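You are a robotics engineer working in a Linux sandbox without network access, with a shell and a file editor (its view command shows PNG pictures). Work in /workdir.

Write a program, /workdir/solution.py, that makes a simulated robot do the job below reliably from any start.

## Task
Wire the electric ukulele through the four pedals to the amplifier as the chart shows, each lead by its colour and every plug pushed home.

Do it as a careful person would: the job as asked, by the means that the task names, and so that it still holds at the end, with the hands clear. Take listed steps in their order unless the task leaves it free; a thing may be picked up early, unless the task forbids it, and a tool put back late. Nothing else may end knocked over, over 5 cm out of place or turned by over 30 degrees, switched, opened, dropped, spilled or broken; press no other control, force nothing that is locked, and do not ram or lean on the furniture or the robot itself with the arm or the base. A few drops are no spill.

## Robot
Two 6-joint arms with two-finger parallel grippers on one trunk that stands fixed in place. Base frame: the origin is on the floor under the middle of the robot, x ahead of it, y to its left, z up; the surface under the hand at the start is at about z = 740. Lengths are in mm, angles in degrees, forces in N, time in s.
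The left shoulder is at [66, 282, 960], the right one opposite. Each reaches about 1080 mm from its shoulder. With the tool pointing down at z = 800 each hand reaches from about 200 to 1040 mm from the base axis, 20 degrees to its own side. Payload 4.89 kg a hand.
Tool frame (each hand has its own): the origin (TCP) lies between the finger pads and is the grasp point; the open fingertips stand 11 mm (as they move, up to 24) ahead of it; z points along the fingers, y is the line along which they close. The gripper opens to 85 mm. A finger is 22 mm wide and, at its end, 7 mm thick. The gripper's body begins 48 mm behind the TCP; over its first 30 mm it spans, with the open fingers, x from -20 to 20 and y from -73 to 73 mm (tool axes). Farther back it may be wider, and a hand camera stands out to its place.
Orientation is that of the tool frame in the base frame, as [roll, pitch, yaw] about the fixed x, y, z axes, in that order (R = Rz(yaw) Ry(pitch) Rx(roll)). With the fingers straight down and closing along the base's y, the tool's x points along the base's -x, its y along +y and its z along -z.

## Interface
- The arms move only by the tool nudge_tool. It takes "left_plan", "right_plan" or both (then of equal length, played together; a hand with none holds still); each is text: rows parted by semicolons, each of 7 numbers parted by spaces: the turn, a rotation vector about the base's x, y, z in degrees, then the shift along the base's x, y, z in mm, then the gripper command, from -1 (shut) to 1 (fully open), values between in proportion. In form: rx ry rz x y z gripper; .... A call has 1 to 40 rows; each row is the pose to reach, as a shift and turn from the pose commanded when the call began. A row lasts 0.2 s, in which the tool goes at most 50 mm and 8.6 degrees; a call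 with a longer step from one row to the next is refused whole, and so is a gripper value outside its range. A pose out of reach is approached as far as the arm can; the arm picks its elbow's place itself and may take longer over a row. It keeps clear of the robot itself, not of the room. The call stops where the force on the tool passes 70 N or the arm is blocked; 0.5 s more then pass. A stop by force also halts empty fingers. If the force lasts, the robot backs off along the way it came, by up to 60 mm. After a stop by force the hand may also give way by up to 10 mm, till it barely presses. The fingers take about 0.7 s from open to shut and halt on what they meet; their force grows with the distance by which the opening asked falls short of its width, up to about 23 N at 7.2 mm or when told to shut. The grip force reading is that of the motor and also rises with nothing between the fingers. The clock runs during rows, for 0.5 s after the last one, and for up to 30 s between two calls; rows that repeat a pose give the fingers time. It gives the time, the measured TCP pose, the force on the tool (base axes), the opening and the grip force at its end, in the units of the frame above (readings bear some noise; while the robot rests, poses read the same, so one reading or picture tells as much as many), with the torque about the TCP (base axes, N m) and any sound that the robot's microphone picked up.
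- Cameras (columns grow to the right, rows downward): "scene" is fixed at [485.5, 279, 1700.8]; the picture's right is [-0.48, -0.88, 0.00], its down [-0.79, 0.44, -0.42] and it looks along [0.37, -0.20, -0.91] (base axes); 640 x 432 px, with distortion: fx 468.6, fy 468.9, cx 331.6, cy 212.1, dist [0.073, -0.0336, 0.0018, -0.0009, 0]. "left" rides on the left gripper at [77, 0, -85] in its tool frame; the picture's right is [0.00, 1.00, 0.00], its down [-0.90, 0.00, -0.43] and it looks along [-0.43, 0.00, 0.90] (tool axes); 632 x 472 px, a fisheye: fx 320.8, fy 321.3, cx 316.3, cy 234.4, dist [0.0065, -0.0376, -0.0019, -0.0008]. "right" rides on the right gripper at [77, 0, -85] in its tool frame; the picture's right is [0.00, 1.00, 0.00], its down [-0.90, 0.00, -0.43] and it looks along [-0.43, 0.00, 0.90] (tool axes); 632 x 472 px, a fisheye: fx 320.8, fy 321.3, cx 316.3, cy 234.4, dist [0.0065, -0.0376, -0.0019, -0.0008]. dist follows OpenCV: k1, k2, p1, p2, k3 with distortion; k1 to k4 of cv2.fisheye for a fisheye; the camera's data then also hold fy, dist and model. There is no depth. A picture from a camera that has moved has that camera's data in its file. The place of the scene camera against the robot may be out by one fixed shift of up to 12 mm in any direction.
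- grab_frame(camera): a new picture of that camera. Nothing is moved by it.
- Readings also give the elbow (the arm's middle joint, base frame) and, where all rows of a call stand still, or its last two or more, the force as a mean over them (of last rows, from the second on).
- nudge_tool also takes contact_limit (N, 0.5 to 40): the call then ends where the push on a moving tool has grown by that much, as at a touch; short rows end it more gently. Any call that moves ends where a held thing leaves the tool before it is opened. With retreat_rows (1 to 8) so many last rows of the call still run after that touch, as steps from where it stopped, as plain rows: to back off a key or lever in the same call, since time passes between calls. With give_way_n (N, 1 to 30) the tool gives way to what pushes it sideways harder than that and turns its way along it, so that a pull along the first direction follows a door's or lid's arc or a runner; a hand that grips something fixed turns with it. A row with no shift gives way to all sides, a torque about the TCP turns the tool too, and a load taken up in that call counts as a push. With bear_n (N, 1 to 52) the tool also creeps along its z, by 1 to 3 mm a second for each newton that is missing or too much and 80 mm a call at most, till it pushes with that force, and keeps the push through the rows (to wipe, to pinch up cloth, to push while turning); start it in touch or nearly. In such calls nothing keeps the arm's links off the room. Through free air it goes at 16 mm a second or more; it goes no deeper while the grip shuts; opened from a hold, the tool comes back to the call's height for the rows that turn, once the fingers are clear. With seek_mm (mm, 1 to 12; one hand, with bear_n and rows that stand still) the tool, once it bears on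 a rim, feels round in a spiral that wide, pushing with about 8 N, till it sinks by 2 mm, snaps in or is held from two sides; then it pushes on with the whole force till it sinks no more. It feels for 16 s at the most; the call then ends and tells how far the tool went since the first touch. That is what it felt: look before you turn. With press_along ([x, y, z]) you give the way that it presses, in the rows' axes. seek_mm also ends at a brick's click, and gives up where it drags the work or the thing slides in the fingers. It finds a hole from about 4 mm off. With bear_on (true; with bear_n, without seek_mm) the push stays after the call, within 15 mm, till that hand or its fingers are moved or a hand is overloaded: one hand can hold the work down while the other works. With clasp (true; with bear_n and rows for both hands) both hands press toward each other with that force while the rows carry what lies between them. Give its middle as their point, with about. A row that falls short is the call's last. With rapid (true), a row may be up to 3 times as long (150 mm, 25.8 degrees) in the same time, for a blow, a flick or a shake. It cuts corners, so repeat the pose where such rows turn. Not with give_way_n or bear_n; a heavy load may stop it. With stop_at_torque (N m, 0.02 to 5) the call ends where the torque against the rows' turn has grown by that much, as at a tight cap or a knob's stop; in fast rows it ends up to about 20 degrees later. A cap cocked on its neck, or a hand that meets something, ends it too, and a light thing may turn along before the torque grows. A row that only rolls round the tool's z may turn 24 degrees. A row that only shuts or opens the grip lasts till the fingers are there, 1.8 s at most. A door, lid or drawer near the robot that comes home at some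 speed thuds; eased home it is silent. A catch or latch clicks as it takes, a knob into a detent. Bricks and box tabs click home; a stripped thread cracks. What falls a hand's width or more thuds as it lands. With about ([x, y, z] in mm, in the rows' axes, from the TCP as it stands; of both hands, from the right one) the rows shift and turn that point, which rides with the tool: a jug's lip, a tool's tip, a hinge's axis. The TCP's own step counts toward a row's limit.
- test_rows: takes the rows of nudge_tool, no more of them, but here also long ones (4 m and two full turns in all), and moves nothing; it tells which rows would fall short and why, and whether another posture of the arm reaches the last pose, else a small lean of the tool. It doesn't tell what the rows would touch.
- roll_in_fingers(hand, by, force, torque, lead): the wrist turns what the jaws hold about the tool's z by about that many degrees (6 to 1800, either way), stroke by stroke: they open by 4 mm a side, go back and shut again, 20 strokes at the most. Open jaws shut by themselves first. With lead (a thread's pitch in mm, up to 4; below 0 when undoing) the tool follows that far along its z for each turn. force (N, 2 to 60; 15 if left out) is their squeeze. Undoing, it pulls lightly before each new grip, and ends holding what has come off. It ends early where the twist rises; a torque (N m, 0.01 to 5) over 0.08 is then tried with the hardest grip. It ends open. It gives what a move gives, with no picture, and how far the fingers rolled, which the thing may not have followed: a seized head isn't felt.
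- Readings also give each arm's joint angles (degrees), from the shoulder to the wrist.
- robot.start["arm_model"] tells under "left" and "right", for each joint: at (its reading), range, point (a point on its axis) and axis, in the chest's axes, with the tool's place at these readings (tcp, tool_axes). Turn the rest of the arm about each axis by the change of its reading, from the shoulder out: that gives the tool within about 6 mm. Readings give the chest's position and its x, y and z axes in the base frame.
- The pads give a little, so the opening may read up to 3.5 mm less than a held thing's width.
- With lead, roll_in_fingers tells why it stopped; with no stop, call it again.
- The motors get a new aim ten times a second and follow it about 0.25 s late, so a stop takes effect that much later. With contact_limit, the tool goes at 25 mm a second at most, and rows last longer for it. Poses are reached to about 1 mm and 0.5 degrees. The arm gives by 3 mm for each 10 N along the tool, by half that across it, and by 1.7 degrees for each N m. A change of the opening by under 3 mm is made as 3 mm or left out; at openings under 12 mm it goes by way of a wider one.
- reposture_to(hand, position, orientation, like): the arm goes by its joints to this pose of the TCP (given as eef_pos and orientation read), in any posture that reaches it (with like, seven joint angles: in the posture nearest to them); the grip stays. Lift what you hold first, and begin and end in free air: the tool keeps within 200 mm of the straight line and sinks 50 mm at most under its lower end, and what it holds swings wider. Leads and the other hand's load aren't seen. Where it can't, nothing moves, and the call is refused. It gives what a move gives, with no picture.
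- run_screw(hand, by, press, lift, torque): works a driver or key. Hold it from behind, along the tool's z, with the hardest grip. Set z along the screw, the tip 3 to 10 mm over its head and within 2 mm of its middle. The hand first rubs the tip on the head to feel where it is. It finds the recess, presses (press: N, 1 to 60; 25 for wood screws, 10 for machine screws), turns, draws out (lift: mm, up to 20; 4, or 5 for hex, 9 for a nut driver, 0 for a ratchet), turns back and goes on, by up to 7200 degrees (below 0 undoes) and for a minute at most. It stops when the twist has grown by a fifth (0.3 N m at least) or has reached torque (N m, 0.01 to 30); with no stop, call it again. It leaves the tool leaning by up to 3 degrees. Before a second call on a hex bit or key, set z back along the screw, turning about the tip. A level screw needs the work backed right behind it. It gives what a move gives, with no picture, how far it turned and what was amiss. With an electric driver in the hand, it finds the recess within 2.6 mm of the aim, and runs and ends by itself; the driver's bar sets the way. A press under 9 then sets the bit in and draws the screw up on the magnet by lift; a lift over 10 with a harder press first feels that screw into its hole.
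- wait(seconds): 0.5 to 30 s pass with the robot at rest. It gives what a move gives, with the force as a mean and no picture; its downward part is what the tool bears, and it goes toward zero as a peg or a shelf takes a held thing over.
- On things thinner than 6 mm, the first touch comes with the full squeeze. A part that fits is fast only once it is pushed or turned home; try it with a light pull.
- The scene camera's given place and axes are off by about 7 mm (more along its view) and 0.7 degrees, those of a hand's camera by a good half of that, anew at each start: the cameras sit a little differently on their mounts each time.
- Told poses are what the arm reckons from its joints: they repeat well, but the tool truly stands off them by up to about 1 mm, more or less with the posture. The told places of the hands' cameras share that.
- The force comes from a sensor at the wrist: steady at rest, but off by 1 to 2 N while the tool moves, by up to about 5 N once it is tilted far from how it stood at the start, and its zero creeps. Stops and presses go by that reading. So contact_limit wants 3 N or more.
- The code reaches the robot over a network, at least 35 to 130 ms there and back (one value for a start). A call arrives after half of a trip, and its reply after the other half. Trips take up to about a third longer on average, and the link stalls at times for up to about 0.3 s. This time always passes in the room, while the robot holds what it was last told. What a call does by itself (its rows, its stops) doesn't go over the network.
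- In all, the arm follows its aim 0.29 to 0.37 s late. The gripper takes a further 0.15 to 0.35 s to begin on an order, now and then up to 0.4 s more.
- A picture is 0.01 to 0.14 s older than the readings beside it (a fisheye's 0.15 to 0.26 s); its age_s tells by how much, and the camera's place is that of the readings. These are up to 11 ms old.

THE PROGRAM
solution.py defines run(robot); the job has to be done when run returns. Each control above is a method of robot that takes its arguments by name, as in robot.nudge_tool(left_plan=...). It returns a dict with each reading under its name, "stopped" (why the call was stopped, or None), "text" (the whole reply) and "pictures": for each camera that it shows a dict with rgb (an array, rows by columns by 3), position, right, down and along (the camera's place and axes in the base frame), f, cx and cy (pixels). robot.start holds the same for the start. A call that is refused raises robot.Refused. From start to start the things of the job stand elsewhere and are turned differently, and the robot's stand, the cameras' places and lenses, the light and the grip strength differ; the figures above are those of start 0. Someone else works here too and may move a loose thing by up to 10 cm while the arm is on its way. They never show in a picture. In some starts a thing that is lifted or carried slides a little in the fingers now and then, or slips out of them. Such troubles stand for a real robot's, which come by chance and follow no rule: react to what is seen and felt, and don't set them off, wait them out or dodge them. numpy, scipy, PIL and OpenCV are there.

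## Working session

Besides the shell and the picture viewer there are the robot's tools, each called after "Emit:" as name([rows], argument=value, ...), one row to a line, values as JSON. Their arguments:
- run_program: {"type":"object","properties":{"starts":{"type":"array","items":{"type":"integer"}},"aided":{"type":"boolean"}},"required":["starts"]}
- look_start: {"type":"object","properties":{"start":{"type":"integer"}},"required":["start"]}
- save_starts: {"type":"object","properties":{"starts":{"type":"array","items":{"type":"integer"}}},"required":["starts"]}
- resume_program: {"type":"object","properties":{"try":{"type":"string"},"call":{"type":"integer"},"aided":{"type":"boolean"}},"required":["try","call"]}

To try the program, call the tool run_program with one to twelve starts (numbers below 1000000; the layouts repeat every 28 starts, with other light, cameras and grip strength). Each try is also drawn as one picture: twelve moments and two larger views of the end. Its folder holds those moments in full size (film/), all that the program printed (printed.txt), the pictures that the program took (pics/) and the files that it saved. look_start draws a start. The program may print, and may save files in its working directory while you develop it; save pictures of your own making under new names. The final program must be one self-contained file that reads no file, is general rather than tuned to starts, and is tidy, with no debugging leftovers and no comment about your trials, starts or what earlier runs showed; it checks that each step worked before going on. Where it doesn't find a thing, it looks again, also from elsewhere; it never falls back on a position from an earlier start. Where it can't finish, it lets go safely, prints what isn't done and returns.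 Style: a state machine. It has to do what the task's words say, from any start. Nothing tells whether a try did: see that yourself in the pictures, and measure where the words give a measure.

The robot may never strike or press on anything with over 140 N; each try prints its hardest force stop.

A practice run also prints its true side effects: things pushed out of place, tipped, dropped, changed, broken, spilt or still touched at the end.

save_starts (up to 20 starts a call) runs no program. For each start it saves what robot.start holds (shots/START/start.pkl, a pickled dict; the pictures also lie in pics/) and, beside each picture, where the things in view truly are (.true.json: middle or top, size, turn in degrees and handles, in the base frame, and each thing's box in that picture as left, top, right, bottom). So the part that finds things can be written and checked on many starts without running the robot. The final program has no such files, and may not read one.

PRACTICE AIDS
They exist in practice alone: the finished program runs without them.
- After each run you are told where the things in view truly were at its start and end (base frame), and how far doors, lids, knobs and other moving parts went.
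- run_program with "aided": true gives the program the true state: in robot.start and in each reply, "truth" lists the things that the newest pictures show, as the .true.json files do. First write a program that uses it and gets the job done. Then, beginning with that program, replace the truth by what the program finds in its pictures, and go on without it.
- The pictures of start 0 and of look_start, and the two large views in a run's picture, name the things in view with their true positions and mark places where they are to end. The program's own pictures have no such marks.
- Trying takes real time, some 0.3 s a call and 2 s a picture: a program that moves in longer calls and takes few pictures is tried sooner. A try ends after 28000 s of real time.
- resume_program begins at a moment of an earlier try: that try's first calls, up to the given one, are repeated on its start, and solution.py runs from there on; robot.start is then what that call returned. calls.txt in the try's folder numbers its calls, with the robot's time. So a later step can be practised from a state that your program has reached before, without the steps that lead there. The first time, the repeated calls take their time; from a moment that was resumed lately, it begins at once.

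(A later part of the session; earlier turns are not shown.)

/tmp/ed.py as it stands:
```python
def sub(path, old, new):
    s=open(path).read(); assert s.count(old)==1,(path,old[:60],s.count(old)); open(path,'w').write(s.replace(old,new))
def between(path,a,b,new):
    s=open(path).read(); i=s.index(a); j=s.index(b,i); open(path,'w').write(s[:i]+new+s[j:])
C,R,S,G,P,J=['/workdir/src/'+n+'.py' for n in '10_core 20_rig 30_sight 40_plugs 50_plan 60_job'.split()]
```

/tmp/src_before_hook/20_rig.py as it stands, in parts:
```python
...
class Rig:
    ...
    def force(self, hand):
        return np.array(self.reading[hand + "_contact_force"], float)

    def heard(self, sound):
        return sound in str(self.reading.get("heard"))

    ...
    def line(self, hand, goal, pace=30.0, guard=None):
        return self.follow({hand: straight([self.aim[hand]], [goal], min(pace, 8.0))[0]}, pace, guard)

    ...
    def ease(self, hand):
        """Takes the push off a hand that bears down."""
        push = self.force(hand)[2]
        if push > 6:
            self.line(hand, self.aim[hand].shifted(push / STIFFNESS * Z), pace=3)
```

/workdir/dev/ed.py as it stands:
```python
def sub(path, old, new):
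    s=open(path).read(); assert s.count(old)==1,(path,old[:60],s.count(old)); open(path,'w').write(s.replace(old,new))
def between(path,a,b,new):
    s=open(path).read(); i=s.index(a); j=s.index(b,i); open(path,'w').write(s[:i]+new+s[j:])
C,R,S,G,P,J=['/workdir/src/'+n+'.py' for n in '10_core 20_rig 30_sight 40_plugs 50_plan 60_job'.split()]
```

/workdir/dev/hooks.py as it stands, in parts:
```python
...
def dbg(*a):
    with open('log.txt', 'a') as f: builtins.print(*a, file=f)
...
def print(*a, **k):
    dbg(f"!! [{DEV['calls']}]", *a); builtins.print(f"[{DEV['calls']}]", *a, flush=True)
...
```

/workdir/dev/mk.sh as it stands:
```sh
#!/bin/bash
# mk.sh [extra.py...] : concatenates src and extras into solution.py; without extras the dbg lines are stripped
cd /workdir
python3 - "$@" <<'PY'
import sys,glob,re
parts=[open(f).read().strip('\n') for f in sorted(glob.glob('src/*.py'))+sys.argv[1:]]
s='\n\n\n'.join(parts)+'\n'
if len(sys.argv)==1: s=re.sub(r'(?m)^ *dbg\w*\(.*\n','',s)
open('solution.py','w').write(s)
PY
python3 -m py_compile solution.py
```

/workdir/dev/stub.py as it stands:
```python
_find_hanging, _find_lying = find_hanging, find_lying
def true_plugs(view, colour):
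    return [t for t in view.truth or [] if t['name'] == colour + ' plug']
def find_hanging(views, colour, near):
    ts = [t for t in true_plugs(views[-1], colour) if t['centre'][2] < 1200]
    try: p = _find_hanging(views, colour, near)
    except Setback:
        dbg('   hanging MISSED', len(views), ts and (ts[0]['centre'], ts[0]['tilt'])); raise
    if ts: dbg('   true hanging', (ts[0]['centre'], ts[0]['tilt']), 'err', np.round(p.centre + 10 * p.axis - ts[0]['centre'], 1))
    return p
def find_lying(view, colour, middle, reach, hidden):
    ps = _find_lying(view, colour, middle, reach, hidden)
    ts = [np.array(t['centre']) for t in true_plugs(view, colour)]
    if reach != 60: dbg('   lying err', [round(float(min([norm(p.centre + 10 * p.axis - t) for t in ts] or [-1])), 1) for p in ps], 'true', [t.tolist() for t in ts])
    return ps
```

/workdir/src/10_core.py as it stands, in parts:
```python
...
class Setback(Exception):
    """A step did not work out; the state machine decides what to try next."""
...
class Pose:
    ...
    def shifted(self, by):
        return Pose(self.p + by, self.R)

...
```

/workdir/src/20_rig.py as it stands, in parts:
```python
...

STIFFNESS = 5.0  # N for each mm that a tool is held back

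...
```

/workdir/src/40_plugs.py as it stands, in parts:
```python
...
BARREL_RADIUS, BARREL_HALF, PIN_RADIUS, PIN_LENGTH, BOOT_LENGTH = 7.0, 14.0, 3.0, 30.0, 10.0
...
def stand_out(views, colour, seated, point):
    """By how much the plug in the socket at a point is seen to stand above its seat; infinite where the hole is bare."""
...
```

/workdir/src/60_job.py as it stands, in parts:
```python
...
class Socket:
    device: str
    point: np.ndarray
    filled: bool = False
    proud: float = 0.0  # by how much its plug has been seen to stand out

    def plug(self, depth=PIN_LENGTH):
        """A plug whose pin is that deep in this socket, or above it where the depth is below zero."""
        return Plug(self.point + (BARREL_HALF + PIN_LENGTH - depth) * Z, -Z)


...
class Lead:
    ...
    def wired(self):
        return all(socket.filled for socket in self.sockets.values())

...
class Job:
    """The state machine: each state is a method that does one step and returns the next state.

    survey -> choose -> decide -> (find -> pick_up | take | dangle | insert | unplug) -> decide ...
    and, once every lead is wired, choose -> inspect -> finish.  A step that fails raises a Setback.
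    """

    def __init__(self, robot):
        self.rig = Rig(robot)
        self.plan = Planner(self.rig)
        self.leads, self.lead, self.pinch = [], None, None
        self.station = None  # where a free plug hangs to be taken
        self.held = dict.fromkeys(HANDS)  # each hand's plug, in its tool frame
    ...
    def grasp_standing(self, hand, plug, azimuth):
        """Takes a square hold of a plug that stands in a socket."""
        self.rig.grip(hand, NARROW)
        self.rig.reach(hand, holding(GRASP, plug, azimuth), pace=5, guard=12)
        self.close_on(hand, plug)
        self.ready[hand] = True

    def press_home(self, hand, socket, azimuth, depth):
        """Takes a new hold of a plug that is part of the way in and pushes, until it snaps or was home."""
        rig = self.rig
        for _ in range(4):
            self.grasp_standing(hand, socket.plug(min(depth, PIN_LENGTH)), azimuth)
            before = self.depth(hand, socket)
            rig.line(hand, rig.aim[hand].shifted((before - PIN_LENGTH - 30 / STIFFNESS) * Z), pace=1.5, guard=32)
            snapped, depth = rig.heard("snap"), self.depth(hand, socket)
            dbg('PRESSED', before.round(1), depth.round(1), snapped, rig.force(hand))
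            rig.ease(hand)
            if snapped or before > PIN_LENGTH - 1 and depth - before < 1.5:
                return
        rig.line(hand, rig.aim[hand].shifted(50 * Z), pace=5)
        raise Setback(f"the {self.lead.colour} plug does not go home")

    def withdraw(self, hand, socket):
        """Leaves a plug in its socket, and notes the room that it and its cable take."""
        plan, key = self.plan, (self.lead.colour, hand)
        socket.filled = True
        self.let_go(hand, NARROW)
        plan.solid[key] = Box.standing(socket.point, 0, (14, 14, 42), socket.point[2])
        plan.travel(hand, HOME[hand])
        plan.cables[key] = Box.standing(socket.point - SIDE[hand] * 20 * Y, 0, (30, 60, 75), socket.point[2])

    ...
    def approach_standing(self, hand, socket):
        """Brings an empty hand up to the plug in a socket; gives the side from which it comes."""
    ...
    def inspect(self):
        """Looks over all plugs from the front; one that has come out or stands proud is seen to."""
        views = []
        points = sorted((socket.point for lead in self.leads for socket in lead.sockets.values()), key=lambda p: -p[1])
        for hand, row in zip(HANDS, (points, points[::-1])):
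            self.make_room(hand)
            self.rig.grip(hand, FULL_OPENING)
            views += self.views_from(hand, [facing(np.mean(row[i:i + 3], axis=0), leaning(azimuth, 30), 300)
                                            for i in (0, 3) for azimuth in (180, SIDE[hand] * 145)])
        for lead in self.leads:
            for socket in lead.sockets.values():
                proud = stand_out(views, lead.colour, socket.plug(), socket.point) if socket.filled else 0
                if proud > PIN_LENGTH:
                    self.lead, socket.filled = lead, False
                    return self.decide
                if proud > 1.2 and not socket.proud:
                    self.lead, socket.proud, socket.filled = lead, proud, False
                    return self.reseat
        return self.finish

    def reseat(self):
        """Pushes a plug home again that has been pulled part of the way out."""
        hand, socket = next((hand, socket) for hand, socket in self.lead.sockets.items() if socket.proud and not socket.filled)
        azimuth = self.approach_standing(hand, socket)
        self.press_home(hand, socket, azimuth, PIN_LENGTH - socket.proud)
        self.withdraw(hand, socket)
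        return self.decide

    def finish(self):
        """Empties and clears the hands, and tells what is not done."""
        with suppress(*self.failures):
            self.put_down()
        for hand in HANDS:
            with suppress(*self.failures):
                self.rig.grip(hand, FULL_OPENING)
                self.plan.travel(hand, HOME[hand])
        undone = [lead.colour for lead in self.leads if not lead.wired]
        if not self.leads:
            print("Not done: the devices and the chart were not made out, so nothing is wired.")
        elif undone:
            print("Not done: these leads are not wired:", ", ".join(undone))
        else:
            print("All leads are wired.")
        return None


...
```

View /tmp/a.png

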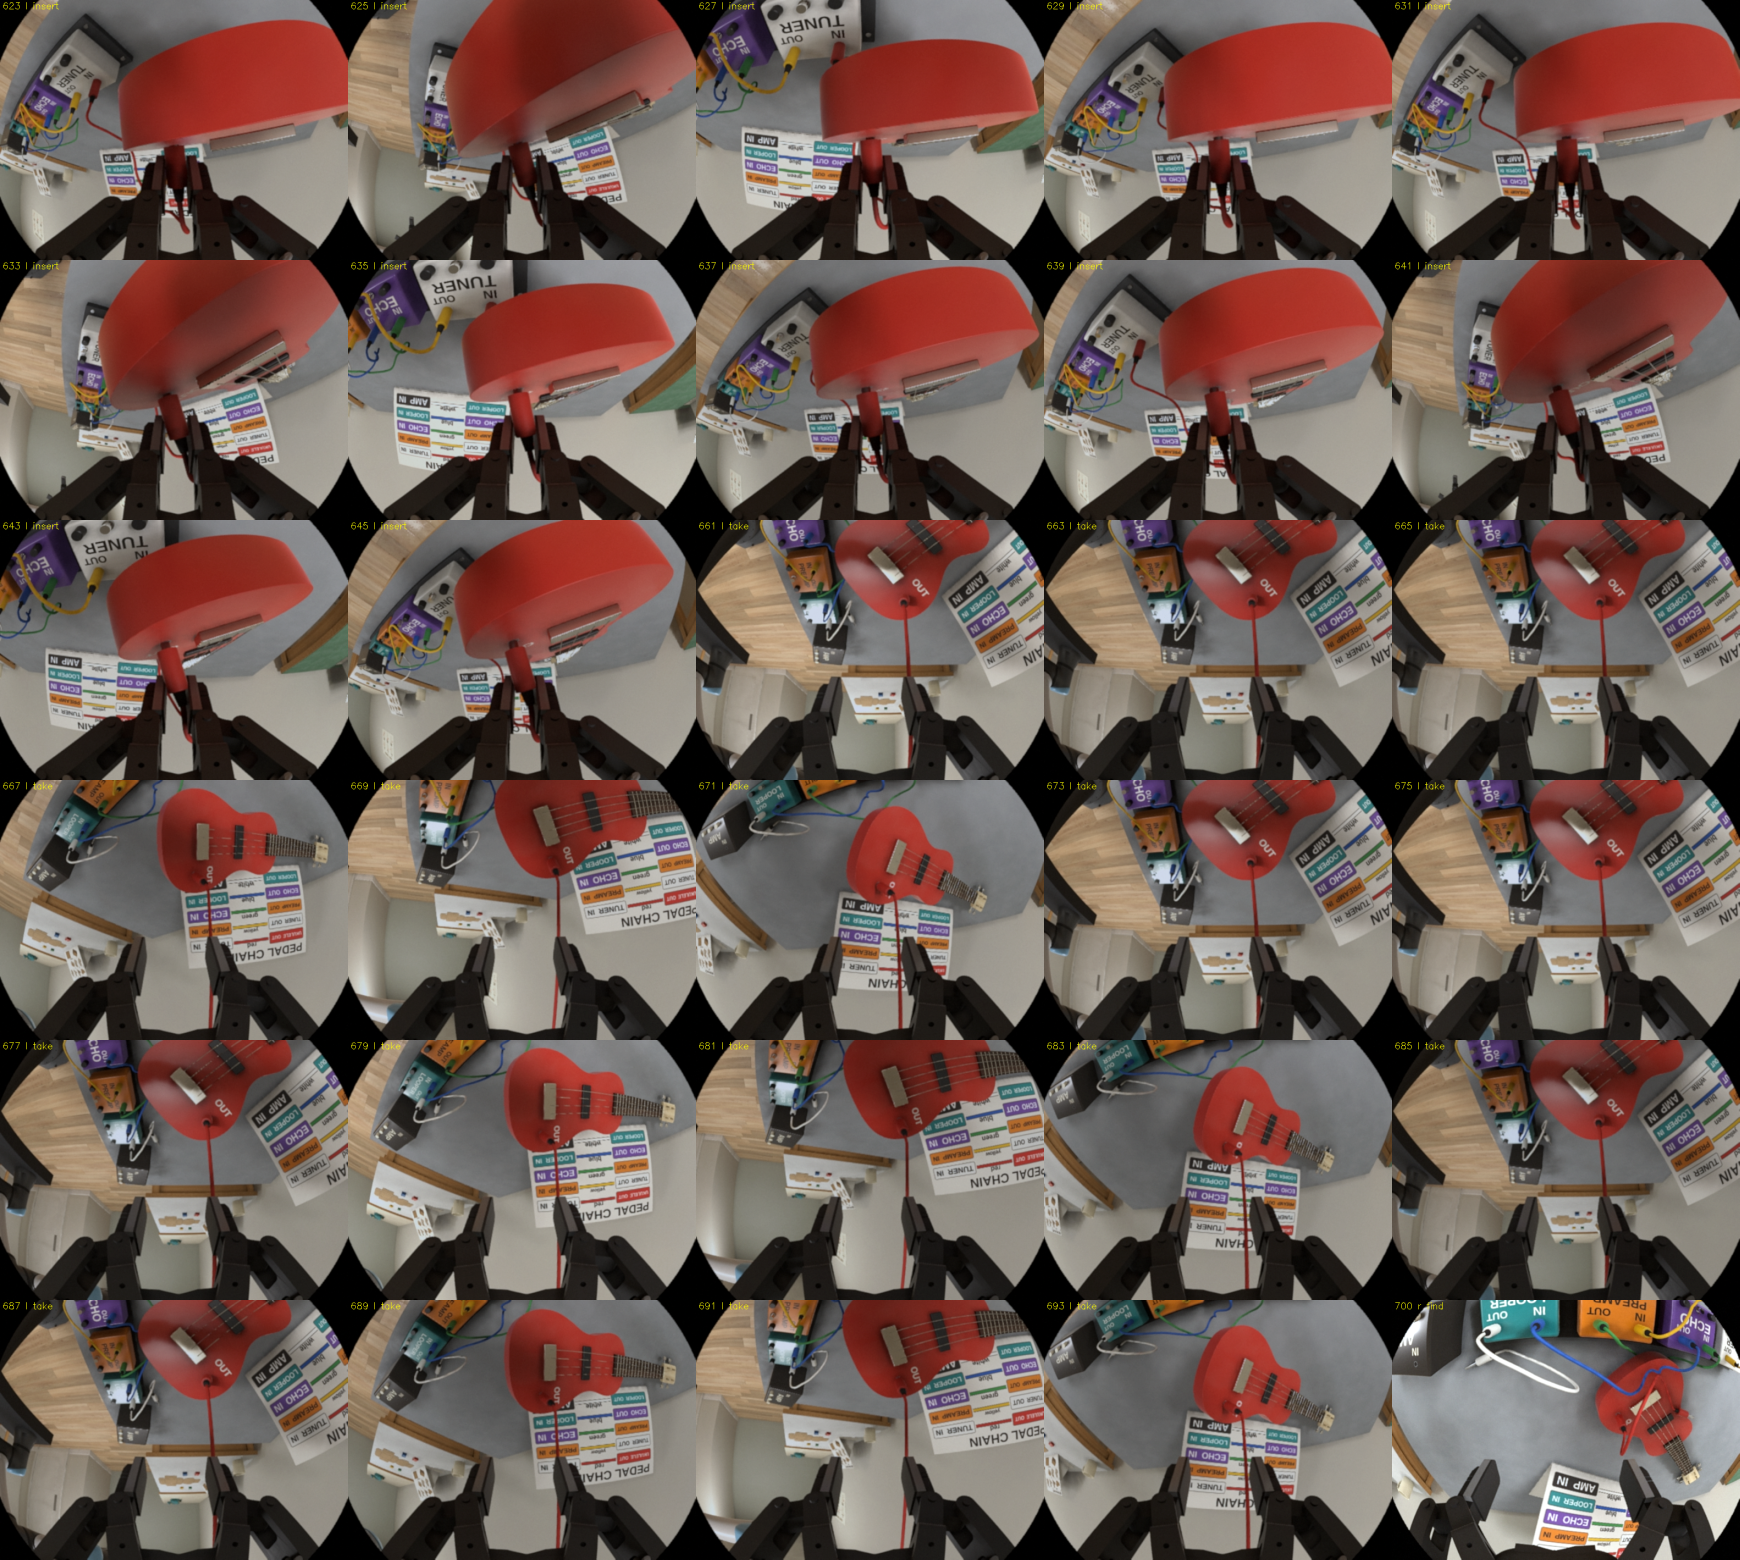

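View /workdir/runs/022_start2/film.png

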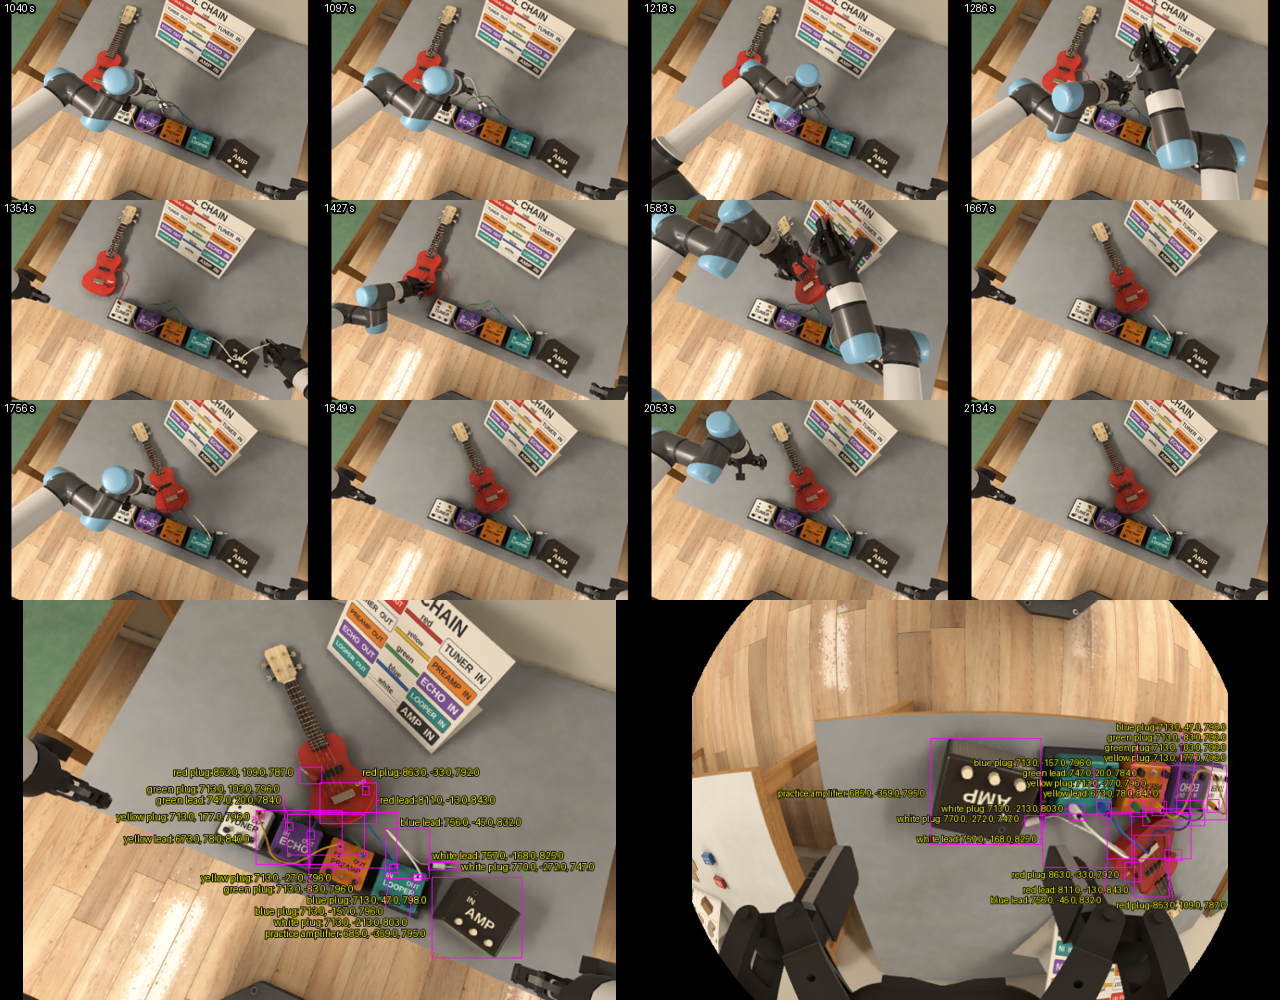

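```bash
cd /workdir; ls runs/022_start2/film runs/021_start2/film; sed -n '574,600p' runs/022_start2/calls.txt | paste - <(sed -n '574,600p' runs/021_start2/calls.txt); python3 - <<'E'
import cv2,glob,numpy as np
a=[cv2.imread(f) for f in sorted(glob.glob('/workdir/runs/022_start2/film/*'))[4:6]]
cv2.imwrite('/tmp/a.png',np.hstack([cv2.resize(x[150:,250:],None,fx=2,fy=2) for x in a]))
E
```

```text
runs/021_start2/film:
00_1040s.png
01_1097s.png
02_1097s.png
03_1155s.png
04_1155s.png
05_1218s.png
06_1218s.png
07_1287s.png
08_1287s.png
09_1355s.png
10_1355s.png
11_1410s.png

runs/022_start2/film:
00_1040s.png
01_1097s.png
02_1218s.png
03_1286s.png
04_1354s.png
05_1427s.png
06_1583s.png
07_1667s.png
08_1756s.png
09_1849s.png
10_2053s.png
11_2134s.png
574 1315.5 s grab_frame	574 1316.1 s grab_frame
575 1317.8 s nudge_tool	575 1318.4 s nudge_tool
576 1322.6 s nudge_tool	576 1323.2 s nudge_tool
577 1326.5 s nudge_tool	577 1327.1 s nudge_tool
578 1326.6 s grab_frame	578 1327.2 s grab_frame
579 1328.8 s nudge_tool	579 1329.3 s nudge_tool
580 1328.8 s grab_frame	580 1329.4 s grab_frame
581 1331.0 s nudge_tool	581 1331.6 s nudge_tool
582 1338.3 s nudge_tool	582 1337.1 s nudge_tool
583 1340.2 s nudge_tool	583 1339.2 s nudge_tool
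584 1349.3 s nudge_tool	584 1348.4 s nudge_tool
585 1354.0 s nudge_tool	585 1353.1 s nudge_tool
586 1356.0 s nudge_tool	586 1355.1 s nudge_tool
587 1356.1 s grab_frame	587 1355.2 s grab_frame
588 1358.6 s nudge_tool	588 1357.6 s nudge_tool
589 1358.7 s grab_frame	589 1357.7 s grab_frame
590 1360.2 s nudge_tool	590 1359.2 s nudge_tool
591 1360.2 s grab_frame	591 1359.3 s grab_frame
592 1362.4 s nudge_tool	592 1361.5 s nudge_tool
593 1379.3 s nudge_tool	593 1366.1 s nudge_tool
594 1381.7 s nudge_tool	594 1368.0 s nudge_tool
595 1388.9 s nudge_tool	595 1375.2 s nudge_tool
596 1391.6 s nudge_tool	596 1378.0 s nudge_tool
597 1394.4 s nudge_tool	597 1380.3 s nudge_tool
598 1398.0 s nudge_tool	598 1382.7 s nudge_tool
599 1401.1 s nudge_tool	599 1382.8 s grab_frame
600 1403.2 s nudge_tool	600 1384.9 s nudge_tool
```

View /tmp/a.png

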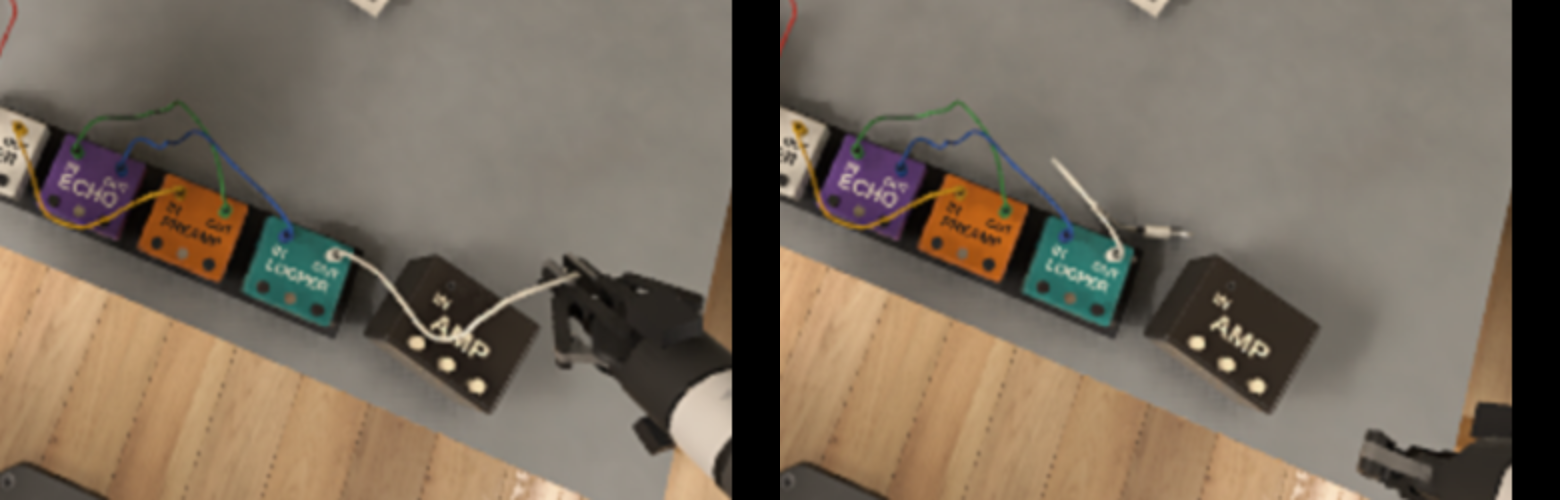

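```bash
cd /workdir; grep -h stand_out runs/0[12]*/log.txt | awk '{print $5}' | sort | uniq -c; cat > /tmp/ed5.py <<'E'
from ed import *
sub(R,"STIFFNESS = 5.0","STIFFNESS = 3.0")
sub(J,'''    proud: float = 0.0  # by how much its plug has been seen to stand out
''','''    proud: float = 0.0  # by how much its plug was last seen to stand out
    reseated: bool = False
''')
between(J,"    def press_home(","    def withdraw(",'''    def press_home(self, hand, socket, azimuth, depth):
        """Takes a new hold of a plug that is part of the way in and pushes, until it snaps or goes no further."""
        rig = self.rig
        for _ in range(3):
            try:
                self.grasp_standing(hand, socket.plug(min(depth, PIN_LENGTH)), azimuth)
            except Setback:
                return
            before = self.depth(hand, socket)
            rig.line(hand, rig.aim[hand].shifted((before - PIN_LENGTH - 16) * Z), pace=1.5, guard=26)
            snapped, depth = rig.heard("snap"), self.depth(hand, socket)
            dbg('PRESSED', before.round(1), depth.round(1), snapped, rig.force(hand))
            rig.ease(hand)
            if snapped or before > PIN_LENGTH - 3 and depth - before < 1.5:
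                return

''')
between(J,"        for lead in self.leads:\n            for socket in lead.sockets.values():\n                proud","    def finish(",'''        for lead in self.leads:
            for socket in lead.sockets.values():
                socket.proud = stand_out(views, lead.colour, socket.plug(), socket.point) if socket.filled else 0
                if socket.proud > PIN_LENGTH:
                    self.lead, socket.filled = lead, False
                    return self.decide
        return self.reseat if any(self.doubtful()) else self.finish

    def doubtful(self):
        return ((lead, hand, socket) for lead in self.leads for hand, socket in lead.sockets.items()
                if socket.proud > 1.2 and not socket.reseated)

    def reseat(self):
        """Pushes once more on each plug that seems to stand proud."""
        for self.lead, hand, socket in self.doubtful():
            socket.reseated = True
            azimuth = self.approach_standing(hand, socket)
            self.press_home(hand, socket, azimuth, PIN_LENGTH - socket.proud)
            self.withdraw(hand, socket)
        return self.inspect

''')
between(J,"        undone = [lead","        return None",'''        undone = [lead.colour for lead in self.leads
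                  if not lead.wired or any(socket.proud > 3 for socket in lead.sockets.values())]
        if not self.leads:
            print("Not done: the devices and the chart were not made out, so nothing is wired.")
        elif undone:
            print("Not done: these leads are not home at both ends:", ", ".join(undone))
        else:
            print("All leads are wired.")
''')
sub(J,"    and, once every lead is wired, choose -> inspect -> finish.  A step that fails raises a Setback.","    and, once every lead is wired, choose -> inspect (-> reseat -> inspect) -> finish.\n    A step that fails raises a Setback.")
E
dev/py /tmp/ed5.py; (dev/py fake.py 0.05 6 > /tmp/f0.txt &  dev/py fake.py 0.15 6 > /tmp/f1.txt; wait); cat /tmp/f0.txt /tmp/f1.txt | cut -c1-160
cat > /tmp/res3.py <<'E'
DONE=[]
def AT(job,name):
    if name=='inspect' and not DONE:
        DONE.append(1)
        for lead in job.leads:
            for s in lead.sockets.values(): s.proud=1.5
        return job.reseat
E
dev/mk.sh dev/stub.py /tmp/res3.py dev/hooks.py
```

```text
     40 False
015_start0 295 6 12
touch insert 0
touch insert 0
touch insert 0
touch insert 0
touch insert 0
touch insert 0
015_start3 294 3 6
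015_start10 259 3 7
015_start13 325 4 10
touch insert -1
015_start26 295 2 7
touch insert 0
touch insert 0
touch insert 0
touch insert 0
touch insert 0
touch insert 0
015_start43 261 1 6
6 All leads are wiC.
32 dangle
1 dangle: * the tool
36 find
6 finish
69 insert
4 insert: * the tool
1 insert: the socket for the C plug is no longer where it was
9 inspect
36 pick_up
1 pick_up: no C plug is seen where a hand can take it
1 pick_up: the * hand could not lift the C plug
2 pick_up: the * hand has missed the C plug
1 reseat
76 take
2 take: the * hand cannot get to the hanging C plug
1 take: the * hand could not lift the C plug
5 take: the * hand has missed the C plug
13 touch insert
2 unplug
1 unplug: the * hand has missed the C plug
Counter({'dangle': 343, 'insert': 258})
Counter({"('azimuth', np.int64(140))": 36, "('azimuth', np.int64(-140))": 33, "('azimuth', np.int64(120))": 2, "('azimuth', np.int64(-60))": 1, "('CAUGHT', 'rig
015_start0 320 6 9
015_start3 359 8 9
touch insert -1
touch insert -1
touch insert -1
touch insert -1
touch insert -1
touch insert -1
touch insert -1
touch insert -1
touch insert -1
015_start10 467 12 11
015_start13 438 6 15
touch insert -1
touch insert -1
touch insert 0
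touch insert -1
touch insert -1
touch insert 0
touch insert -1
touch insert -1
touch insert 0
touch insert -1
touch insert -1
touch insert 0
touch insert -1
touch insert -1
touch insert 0
touch insert -1
touch insert -1
touch insert 0
015_start26 313 3 7
touch insert 0
touch insert 0
touch insert 0
touch insert 0
touch insert 0
touch insert 0
touch insert -1
touch insert -1
touch insert -1
touch reseat -1
touch reseat -1
touch reseat -1
touch reseat -1
touch reseat -1
touch reseat -1
touch reseat -1
touch reseat -1
touch reseat -1
015_start43 463 13 10
5 All leads are wiC.
1 Not done: these leads are not home at both ends: C
37 dangle
2 dangle: * the tool
46 find
6 finish
75 insert
8 insert: * the tool
1 insert: the C plug has slipped in the * hand
1 insert: the socket for the C plug is no longer where it was
11 inspect
46 pick_up
3 pick_up: * the tool
4 pick_up: no C plug is seen where a hand can take it
1 pick_up: the * hand could not lift the C plug
5 pick_up: the * hand has missed the C plug
2 put_off
3 reseat
97 take
6 take: the * hand cannot get to the hanging C plug
1 take: the * hand could not lift the C plug
15 take: the * hand has missed the C plug
36 touch insert
9 touch reseat
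4 unplug
1 unplug: the * hand has missed the C plug
Counter({'dangle': 343, 'insert': 258, 'unplug': 134})
Counter({"('azimuth', np.int64(-140))": 41, "('azimuth', np.int64(140))": 38, "('azimuth', np.int64(100))": 4, "('CAUGHT', 'right')": 2, "('azimuth', np.int64(-
```

Emit:
run_program(starts=[56,90,95,99,107,111], aided=true)

```text
start 56: the program ran to its end; ended at 1269 s after 467 calls; force stops 0; side effects: none; picture: runs/023_start56/film.png
truly, at the start (base frame, mm): red lead middle [943.0, -7.0, 744.0]; red plug middle [836.0, 40.0, 747.0], turned -103.0 degrees; red plug middle [825.0, -8.0, 747.0], turned -99.0 degrees; yellow lead middle [1018.0, 212.0, 744.0]; yellow plug middle [908.0, 214.0, 747.0], turned -91.0 degrees; yellow plug middle [907.0, 164.0, 747.0], turned -91.0 degrees; green lead middle [937.0, -42.0, 744.0]; green plug middle [821.0, -58.0, 747.0], turned -69.0 degrees; green plug middle [837.0, -105.0, 747.0], turned -71.0 degrees; blue lead middle [920.0, 232.0, 743.0]; blue plug middle [800.0, 229.0, 747.0], turned -60.0 degrees; blue plug middle [825.0, 186.0, 747.0], turned -60.0 degrees; white lead middle [922.0, 97.0, 743.0]; white plug middle [811.0, 136.0, 747.0], turned -97.0 degrees; white plug middle [805.0, 86.0, 747.0], turned -97.0 degrees; practice amplifier middle [729.0, -255.0, 795.0], turned -81.0 degrees
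truly, at the end (base frame, mm): red lead middle [692.0, 387.0, 896.0]; red plug middle [714.0, 442.0, 782.0], turned 18.0 degrees; red plug middle [713.0, 333.0, 796.0], turned -119.0 degrees; yellow lead middle [743.0, 183.0, 871.0]; yellow plug middle [713.0, 73.0, 796.0], turned -117.0 degrees; yellow plug middle [713.0, 277.0, 796.0], turned 42.0 degrees; green lead middle [756.0, 105.0, 876.0]; green plug middle [713.0, 203.0, 796.0], turned 166.0 degrees; green plug middle [713.0, 17.0, 796.0], turned -78.0 degrees; blue lead middle [688.0, 46.0, 823.0]; blue plug middle [713.0, 147.0, 796.0], turned -42.0 degrees; blue plug middle [713.0, -57.0, 796.0], turned -122.0 degrees; white lead middle [683.0, -151.0, 883.0]; white plug middle [713.0, -113.0, 796.0], turned 15.0 degrees; white plug middle [758.0, -187.0, 844.0], turned -101.0 degrees; practice amplifier middle [743.0, -232.0, 795.0], turned -64.0 degrees
[467] All leads are wired.
[467] END time 1268.9 real 1454

start 90: the program ran to its end; ended at 1284 s after 468 calls; force stops 0; side effects: none; picture: runs/023_start90/film.png
truly, at the start (base frame, mm): red lead middle [949.0, -163.0, 745.0]; red plug middle [832.0, -173.0, 747.0], turned -75.0 degrees; red plug middle [845.0, -220.0, 747.0], turned -69.0 degrees; yellow lead middle [927.0, 127.0, 743.0]; yellow plug middle [810.0, 137.0, 747.0], turned -82.0 degrees; yellow plug middle [816.0, 87.0, 747.0], turned -82.0 degrees; green lead middle [913.0, -298.0, 743.0]; green plug middle [799.0, -267.0, 747.0], turned -93.0 degrees; green plug middle [796.0, -317.0, 747.0], turned -93.0 degrees; blue lead middle [920.0, 2.0, 743.0]; blue plug middle [809.0, 43.0, 747.0], turned -98.0 degrees; blue plug middle [803.0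, -7.0, 747.0], turned -98.0 degrees; white lead middle [909.0, -157.0, 743.0]; white plug middle [826.0, -75.0, 747.0], turned -118.0 degrees; white plug middle [798.0, -117.0, 747.0], turned -123.0 degrees; practice amplifier middle [743.0, -440.0, 795.0], turned -70.0 degrees
truly, at the end (base frame, mm): red lead middle [673.0, 186.0, 896.0]; red plug middle [676.0, 237.0, 782.0], turned -55.0 degrees; red plug middle [713.0, 133.0, 796.0], turned 149.0 degrees; yellow lead middle [743.0, -15.0, 873.0]; yellow plug middle [713.0, -127.0, 796.0], turned -121.0 degrees; yellow plug middle [713.0, 77.0, 796.0], turned 59.0 degrees; green lead middle [754.0, -98.0, 867.0]; green plug middle [713.0, -183.0, 796.0], turned 135.0 degrees; green plug middle [713.0, 3.0, 796.0], turned -43.0 degrees; blue lead middle [677.0, -152.0, 833.0]; blue plug middle [713.0, -53.0, 796.0], turned 19.0 degrees; blue plug middle [713.0, -257.0, 796.0], turned -166.0 degrees; white lead middle [723.0, -330.0, 924.0]; white plug middle [713.0, -313.0, 796.0], turned -57.0 degrees; white plug middle [762.0, -396.0, 844.0], turned 160.0 degrees; practice amplifier middle [743.0, -439.0, 795.0], turned -70.0 degrees
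[468] All leads are wired.
[468] END time 1284.0 real 1495

start 95: the program ran to its end; ended at 1262 s after 467 calls; force stops 0; side effects: none; picture: runs/023_start95/film.png
truly, at the start (base frame, mm): red lead middle [922.0, -143.0, 743.0]; red plug middle [805.0, -123.0, 747.0], turned -87.0 degrees; red plug middle [808.0, -173.0, 747.0], turned -87.0 degrees; yellow lead middle [952.0, 192.0, 743.0]; yellow plug middle [836.0, 214.0, 747.0], turned -88.0 degrees; yellow plug middle [838.0, 164.0, 747.0], turned -88.0 degrees; green lead middle [951.0, -255.0, 743.0]; green plug middle [838.0, -219.0, 747.0], turned -96.0 degrees; green plug middle [833.0, -269.0, 747.0], turned -96.0 degrees; blue lead middle [914.0, 34.0, 743.0]; blue plug middle [818.0, 104.0, 747.0], turned -114.0 degrees; blue plug middle [799.0, 57.0, 747.0], turned -114.0 degrees; white lead middle [970.0, -69.0, 746.0]; white plug middle [855.0, -54.0, 747.0], turned 79.0 degrees; white plug middle [865.0, -102.0, 748.0], turned 114.0 degrees; practice amplifier middle [715.0, -407.0, 795.0], turned -80.0 degrees
truly, at the end (base frame, mm): red lead middle [691.0, 242.0, 897.0]; red plug middle [709.0, 296.0, 782.0], turned -41.0 degrees; red plug middle [713.0, 183.0, 796.0], turned 151.0 degrees; yellow lead middle [741.0, 34.0, 878.0]; yellow plug middle [713.0, -77.0, 796.0], turned -128.0 degrees; yellow plug middle [713.0, 127.0, 796.0], turned 69.0 degrees; green lead middle [690.0, -40.0, 837.0]; green plug middle [713.0, 53.0, 796.0], turned -16.0 degrees; green plug middle [713.0, -133.0, 796.0], turned 120.0 degrees; blue lead middle [691.0, -106.0, 820.0]; blue plug middle [713.0, -4.0, 796.0], turned 16.0 degrees; blue plug middle [713.0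, -207.0, 796.0], turned -161.0 degrees; white lead middle [680.0, -327.0, 858.0]; white plug middle [741.0, -368.0, 844.0], turned -36.0 degrees; white plug middle [713.0, -263.0, 796.0], turned 139.0 degrees; practice amplifier middle [715.0, -407.0, 795.0], turned -80.0 degrees
[467] All leads are wired.
[467] END time 1261.5 real 1510

start 99: the program ran to its end; ended at 1238 s after 455 calls; force stops 0; side effects: none; picture: runs/023_start99/film.png
truly, at the start (base frame, mm): red lead middle [965.0, -98.0, 743.0]; red plug middle [877.0, -19.0, 747.0], turned -120.0 degrees; red plug middle [853.0, -64.0, 747.0], turned -118.0 degrees; yellow lead middle [984.0, 307.0, 743.0]; yellow plug middle [871.0, 274.0, 747.0], turned -62.0 degrees; yellow plug middle [895.0, 230.0, 747.0], turned -62.0 degrees; green lead middle [963.0, -150.0, 745.0]; green plug middle [849.0, -118.0, 747.0], turned -98.0 degrees; green plug middle [847.0, -171.0, 747.0], turned -91.0 degrees; blue lead middle [987.0, 116.0, 748.0]; blue plug middle [876.0, 175.0, 747.0], turned -111.0 degrees; blue plug middle [878.0, 115.0, 747.0], turned -107.0 degrees; white lead middle [950.0, 99.0, 746.0]; white plug middle [841.0, 101.0, 748.0], turned 82.0 degrees; white plug middle [837.0, 69.0, 747.0], turned 107.0 degrees; practice amplifier middle [681.0, -295.0, 795.0], turned -92.0 degrees
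truly, at the end (base frame, mm): red lead middle [683.0, 344.0, 896.0]; red plug middle [694.0, 402.0, 782.0], turned -58.0 degrees; red plug middle [713.0, 283.0, 796.0], turned 163.0 degrees; yellow lead middle [680.0, 125.0, 829.0]; yellow plug middle [713.0, 227.0, 796.0], turned 62.0 degrees; yellow plug middle [713.0, 23.0, 796.0], turned -137.0 degrees; green lead middle [754.0, 55.0, 875.0]; green plug middle [713.0, -33.0, 796.0], turned 109.0 degrees; green plug middle [713.0, 153.0, 796.0], turned -20.0 degrees; blue lead middle [752.0, 1.0, 875.0]; blue plug middle [713.0, 97.0, 796.0], turned -127.0 degrees; blue plug middle [713.0, -107.0, 796.0], turned -10.0 degrees; white lead middle [760.0, -196.0, 906.0]; white plug middle [713.0, -163.0, 796.0], turned -170.0 degrees; white plug middle [715.0, -262.0, 844.0], turned -69.0 degrees; practice amplifier middle [681.0, -295.0, 795.0], turned -92.0 degrees
[455] All leads are wired.
[455] END time 1238.3 real 1421

start 107: the program ran to its end; ended at 1221 s after 465 calls; force stops 0; side effects: none; picture: runs/023_start107/film.png
truly, at the start (base frame, mm): red lead middle [942.0, -138.0, 746.0]; red plug middle [828.0, -129.0, 747.0], turned 80.0 degrees; red plug middle [840.0, -178.0, 748.0], turned 119.0 degrees; yellow lead middle [941.0, 194.0, 743.0]; yellow plug middle [824.0, 205.0, 747.0], turned -83.0 degrees; yellow plug middle [830.0, 155.0, 747.0], turned -83.0 degrees; green lead middle [910.0, -231.0, 743.0]; green plug middle [797.0, -264.0, 747.0], turned -62.0 degrees; green plug middle [820.0, -308.0, 747.0], turned -62.0 degrees; blue lead middle [975.0, 52.0, 743.0]; blue plug middle [883.0, 75.0, 747.0], turned -112.0 degrees; blue plug middle [865.0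, 28.0, 747.0], turned -112.0 degrees; white lead middle [928.0, -41.0, 743.0]; white plug middle [813.0, -15.0, 747.0], turned -90.0 degrees; white plug middle [812.0, -65.0, 747.0], turned -91.0 degrees; practice amplifier middle [668.0, -402.0, 795.0], turned -77.0 degrees
truly, at the end (base frame, mm): red lead middle [790.0, 207.0, 848.0]; red plug middle [761.0, 286.0, 782.0], turned 159.0 degrees; red plug middle [713.0, 183.0, 796.0], turned -32.0 degrees; yellow lead middle [741.0, 33.0, 877.0]; yellow plug middle [713.0, -77.0, 796.0], turned -128.0 degrees; yellow plug middle [713.0, 127.0, 796.0], turned 65.0 degrees; green lead middle [694.0, -39.0, 830.0]; green plug middle [713.0, 53.0, 796.0], turned -15.0 degrees; green plug middle [713.0, -133.0, 796.0], turned 117.0 degrees; blue lead middle [693.0, -104.0, 824.0]; blue plug middle [713.0, -4.0, 796.0], turned 64.0 degrees; blue plug middle [713.0, -207.0, 796.0], turned -159.0 degrees; white lead middle [664.0, -295.0, 849.0]; white plug middle [713.0, -263.0, 796.0], turned -52.0 degrees; white plug middle [693.0, -361.0, 844.0], turned 156.0 degrees; practice amplifier middle [668.0, -402.0, 795.0], turned -77.0 degrees
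[465] All leads are wired.
[465] END time 1220.8 real 1447

start 111: the program ran to its end; ended at 1221 s after 457 calls; force stops 0; side effects: none; picture: runs/023_start111/film.png
truly, at the start (base frame, mm): red lead middle [981.0, -109.0, 743.0]; red plug middle [867.0, -70.0, 747.0], turned -102.0 degrees; red plug middle [867.0, -115.0, 747.0], turned -100.0 degrees; yellow lead middle [992.0, 255.0, 743.0]; yellow plug middle [882.0, 215.0, 747.0], turned -58.0 degrees; yellow plug middle [908.0, 173.0, 747.0], turned -58.0 degrees; green lead middle [962.0, -184.0, 743.0]; green plug middle [845.0, -171.0, 747.0], turned -86.0 degrees; green plug middle [848.0, -209.0, 747.0], turned -89.0 degrees; blue lead middle [923.0, 143.0, 743.0]; blue plug middle [804.0, 154.0, 747.0], turned -79.0 degrees; blue plug middle [814.0, 104.0, 747.0], turned -79.0 degrees; white lead middle [930.0, -2.0, 743.0]; white plug middle [817.0, 29.0, 747.0], turned -93.0 degrees; white plug middle [814.0, -21.0, 747.0], turned -93.0 degrees; practice amplifier middle [687.0, -354.0, 795.0], turned -87.0 degrees
truly, at the end (base frame, mm): red lead middle [709.0, 281.0, 901.0]; red plug middle [722.0, 325.0, 782.0], turned -54.0 degrees; red plug middle [713.0, 233.0, 796.0], turned 155.0 degrees; yellow lead middle [696.0, 79.0, 822.0]; yellow plug middle [713.0, 177.0, 796.0], turned 62.0 degrees; yellow plug middle [713.0, -27.0, 796.0], turned -169.0 degrees; green lead middle [687.0, 16.0, 807.0]; green plug middle [713.0, 103.0, 796.0], turned -42.0 degrees; green plug middle [713.0, -83.0, 796.0], turned 148.0 degrees; blue lead middle [697.0, -48.0, 824.0]; blue plug middle [713.0, 47.0, 796.0], turned 70.0 degrees; blue plug middle [713.0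, -157.0, 796.0], turned -154.0 degrees; white lead middle [672.0, -270.0, 845.0]; white plug middle [713.0, -213.0, 796.0], turned 15.0 degrees; white plug middle [719.0, -319.0, 844.0], turned -118.0 degrees; practice amplifier middle [687.0, -354.0, 795.0], turned -87.0 degrees
[457] All leads are wired.
[457] END time 1220.7 real 1504
```

```bash
cd /workdir; cut -c1-170 runs/023_start56/log.txt | sed -n 1,75p; grep -h -E "PRESSED|CAUGHT|!!" runs/023*/log.txt | cut -c1-100 | awk '{print $1,$2,$3,$4}' | sort | uniq -c | sort -rn | head -50
```

```text
[0] t=0 real=0 survey 
calibration 77 0.23 [-2.1  1.4  1.   0.1 -0.3 -0.  -1.9 -3.4  5.3 -0.1  0.4  0.1]
   lying err [0.9, 1.3] true [[836.0, 40.0, 747.0], [825.0, -8.0, 747.0]]
   lying err [1.1, 0.9] true [[836.0, 40.0, 747.0], [825.0, -8.0, 747.0]]
   lying err [1.3, 1.1] true [[908.0, 214.0, 747.0], [907.0, 164.0, 747.0]]
   lying err [0.7] true [[908.0, 214.0, 747.0], [907.0, 164.0, 747.0]]
   lying err [1.6, 1.9] true [[821.0, -58.0, 747.0], [837.0, -105.0, 747.0]]
   lying err [1.4, 1.0] true [[821.0, -58.0, 747.0], [837.0, -105.0, 747.0]]
   lying err [1.5, 0.7] true [[800.0, 229.0, 747.0], [825.0, 186.0, 747.0]]
   lying err [0.6] true [[800.0, 229.0, 747.0], [825.0, 186.0, 747.0]]
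   lying err [0.8, 1.2] true [[811.0, 136.0, 747.0], [805.0, 86.0, 747.0]]
   lying err [0.5, 0.5] true [[811.0, 136.0, 747.0], [805.0, 86.0, 747.0]]
[39] t=64 real=62 find red
   lying err [1.1, 0.7] true [[836.0, 40.0, 747.0], [825.0, -8.0, 747.0]]
pinch left 20.7 [845.8  37.3 747.2] 14.0 [ 0.   0.  18.5]
pinch left 20.7 [845.8  37.3 747.2] 14.0 [ 0.   0.  18.5]
[42] t=73 real=69 pick_up red
   lying err [0.7, 1.0] true [[836.0, 40.0, 747.0], [825.0, -8.0, 747.0]]
pinch left 20.7 [845.3  36.7 747.4] 14.0 [ 0.   0.  18.5]
closed left 14.4 [ 0.2  0.  19. ] [0.997 0.002 0.082]
[51] t=119 real=128 take red
   true hanging ([845.0, -6.0, 966.0], 2) err [ 0.5 -0.3 -1.7]
azimuth -140 26
moved [-0.   0.   0.1] [845.5  -6.6 974.4] [ 0.     0.035 -0.999]
closed right 14.4 [ 4.1  0.4 16.5] [0.643 0.004 0.766]
[65] t=142 real=169 dangle red
[69] t=155 real=193 take red
   true hanging ([823.0, -1.0, 963.0], 4) err [-1.1 -0.8 -1.1]
azimuth 140 22
moved [ 0.  -0.   0.2] [822.   -2.5 972.1] [-0.009  0.07  -0.997]
closed left 14.4 [ 3.8  0.4 16.3] [ 0.642 -0.004  0.766]
[80] t=171 real=222 insert red
hold [-0.6 -1.1  1. ] [ 0.1 -1.3  0.4] 0.58 0.57
marks [(array([ 0.5,  0.5, -0. ]), np.float64(0.96))]
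PUSHED red right -150 0 depth 30.4 snap [ 0.3 -1.6  1.8] [[-0.7, -0.2, -19.0]]
[90] t=207 real=280 insert red
relocated [-0.5 -0.1  0. ]
hold [-0.3 -0.9  0.4] [ 0.5 -0.9 -0.2] 0.57 0.57
marks [(array([ 0.1, -0.5, -0. ]), np.float64(0.98))]
PUSHED red left 150 0 depth 29.9 snap [ 2.4 -0.8  2.2] [[-0.9, 0.4, -18.9]]
[101] t=235 real=323 find white
   lying err [0.5, 1.8] true [[811.0, 136.0, 747.0], [805.0, 87.0, 747.0]]
pinch left 22.7 [820.8 134.2 747.2] 14.0 [ 0.   0.  18.5]
pinch left 22.7 [820.8 134.2 747.2] 14.0 [ 0.   0.  18.5]
[104] t=241 real=331 pick_up white
   lying err [0.9, 1.7] true [[811.0, 136.0, 747.0], [805.0, 87.0, 747.0]]
pinch left 22.7 [820.3 133.9 747.3] 14.0 [ 0.   0.  18.5]
closed left 14.4 [-0.1  0.2 18.2] [0.999 0.003 0.044]
[114] t=292 real=414 take white
   true hanging ([846.0, -4.0, 966.0], 3) err [-0.4 -1.  -1.1]
azimuth -140 27
moved [ 0.2 -0.3  0.2] [845.3  -5.4 975. ] [ 0.034  0.022 -0.999]
closed right 14.4 [ 4.5  0.2 16.1] [0.641 0.006 0.767]
[126] t=312 real=448 dangle white
[130] t=325 real=470 take white
   true hanging ([822.0, 2.0, 964.0], 3) err [-1.  -1.1 -1.8]
azimuth 140 21
moved [-0.2 -0.5  0.1] [ 8.210e+02 -1.000e-01  9.723e+02] [-0.01   0.064 -0.998]
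closed left 14.4 [ 4.1 -0.4 16. ] [ 0.649 -0.002  0.76 ]
[145] t=348 real=505 insert white
hold [-0.3 -0.8  0.4] [ 0.2 -1.1 -0. ] 0.5 0.5
marks [(array([-1.3, -1. ,  0. ]), np.float64(0.94))]
PUSHED white left 150 0 depth 30.8 snap [ 2.2 -1.5  1.1] [[0.3, -0.1, -18.8]]
[155] t=381 real=562 insert white
relocated [0.2 0.3 0. ]
hold [-1.6 -1.   2.1] [-0.9 -1.1  1.5] 0.62 0.61
marks [(array([-0.2, -0.8,  0. ]), np.float64(0.85))]
PUSHED white right -150 0 depth 31.3 snap [ 0.2 -2.5  2.4] [[-0.5, -0.2, -27.0]]
[166] t=405 real=597 find blue
   lying err [0.8, 1.5] true [[800.0, 229.0, 747.0], [825.0, 186.0, 747.0]]
pinch left 24.7 [808.2 233.4 747.2] 14.0 [ 0.   0.  18.5]
pinch left 24.7 [808.2 233.4 747.2] 14.0 [ 0.   0.  18.5]
[169] t=411 real=604 pick_up blue
   lying err [1.3, 1.1] true [[800.0, 229.0, 747.0], [825.0, 186.0, 747.0]]
pinch left 24.7 [808.  233.2 747.2] 14.0 [ 0.   0.  18.5]
     10 PRESSED 28.4 28.4 False
      8 PRESSED 28.4 28.5 False
      4 PRESSED 28.3 28.3 False
      3 PRESSED 28.6 28.6 False
      3 PRESSED 28.2 28.4 False
      3 PRESSED 28.2 28.3 False
      3 PRESSED 28.2 28.2 False
      2 PRESSED 28.6 28.7 False
      2 PRESSED 28.5 28.6 False
      2 PRESSED 28.5 28.5 False
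      2 PRESSED 28.4 28.7 False
      2 PRESSED 28.1 28.3 False
      2 PRESSED 28.0 28.1 False
      2 !! [467] END time
      2 !! [467] All leads
      1 PRESSED 29.2 29.3 False
      1 PRESSED 29.0 29.1 False
      1 PRESSED 28.5 28.8 False
      1 PRESSED 28.4 28.8 False
      1 PRESSED 28.4 28.6 False
      1 PRESSED 28.3 28.5 False
      1 PRESSED 28.3 28.2 False
      1 PRESSED 28.2 28.5 False
      1 PRESSED 28.1 28.5 False
      1 PRESSED 28.1 28.4 False
      1 PRESSED 28.0 28.2 False
      1 PRESSED 27.7 27.9 False
      1 PRESSED 27.4 27.5 False
      1 PRESSED 26.8 31.6 True
      1 PRESSED 25.4 30.5 True
      1 PRESSED 20.5 31.2 True
      1 CAUGHT right [701. 333.
      1 CAUGHT left [ 700.
      1 CAUGHT left [ 681.
      1 !! [468] END time
      1 !! [468] All leads
      1 !! [465] END time
      1 !! [465] All leads
      1 !! [457] END time
      1 !! [457] All leads
      1 !! [455] END time
      1 !! [455] All leads
```

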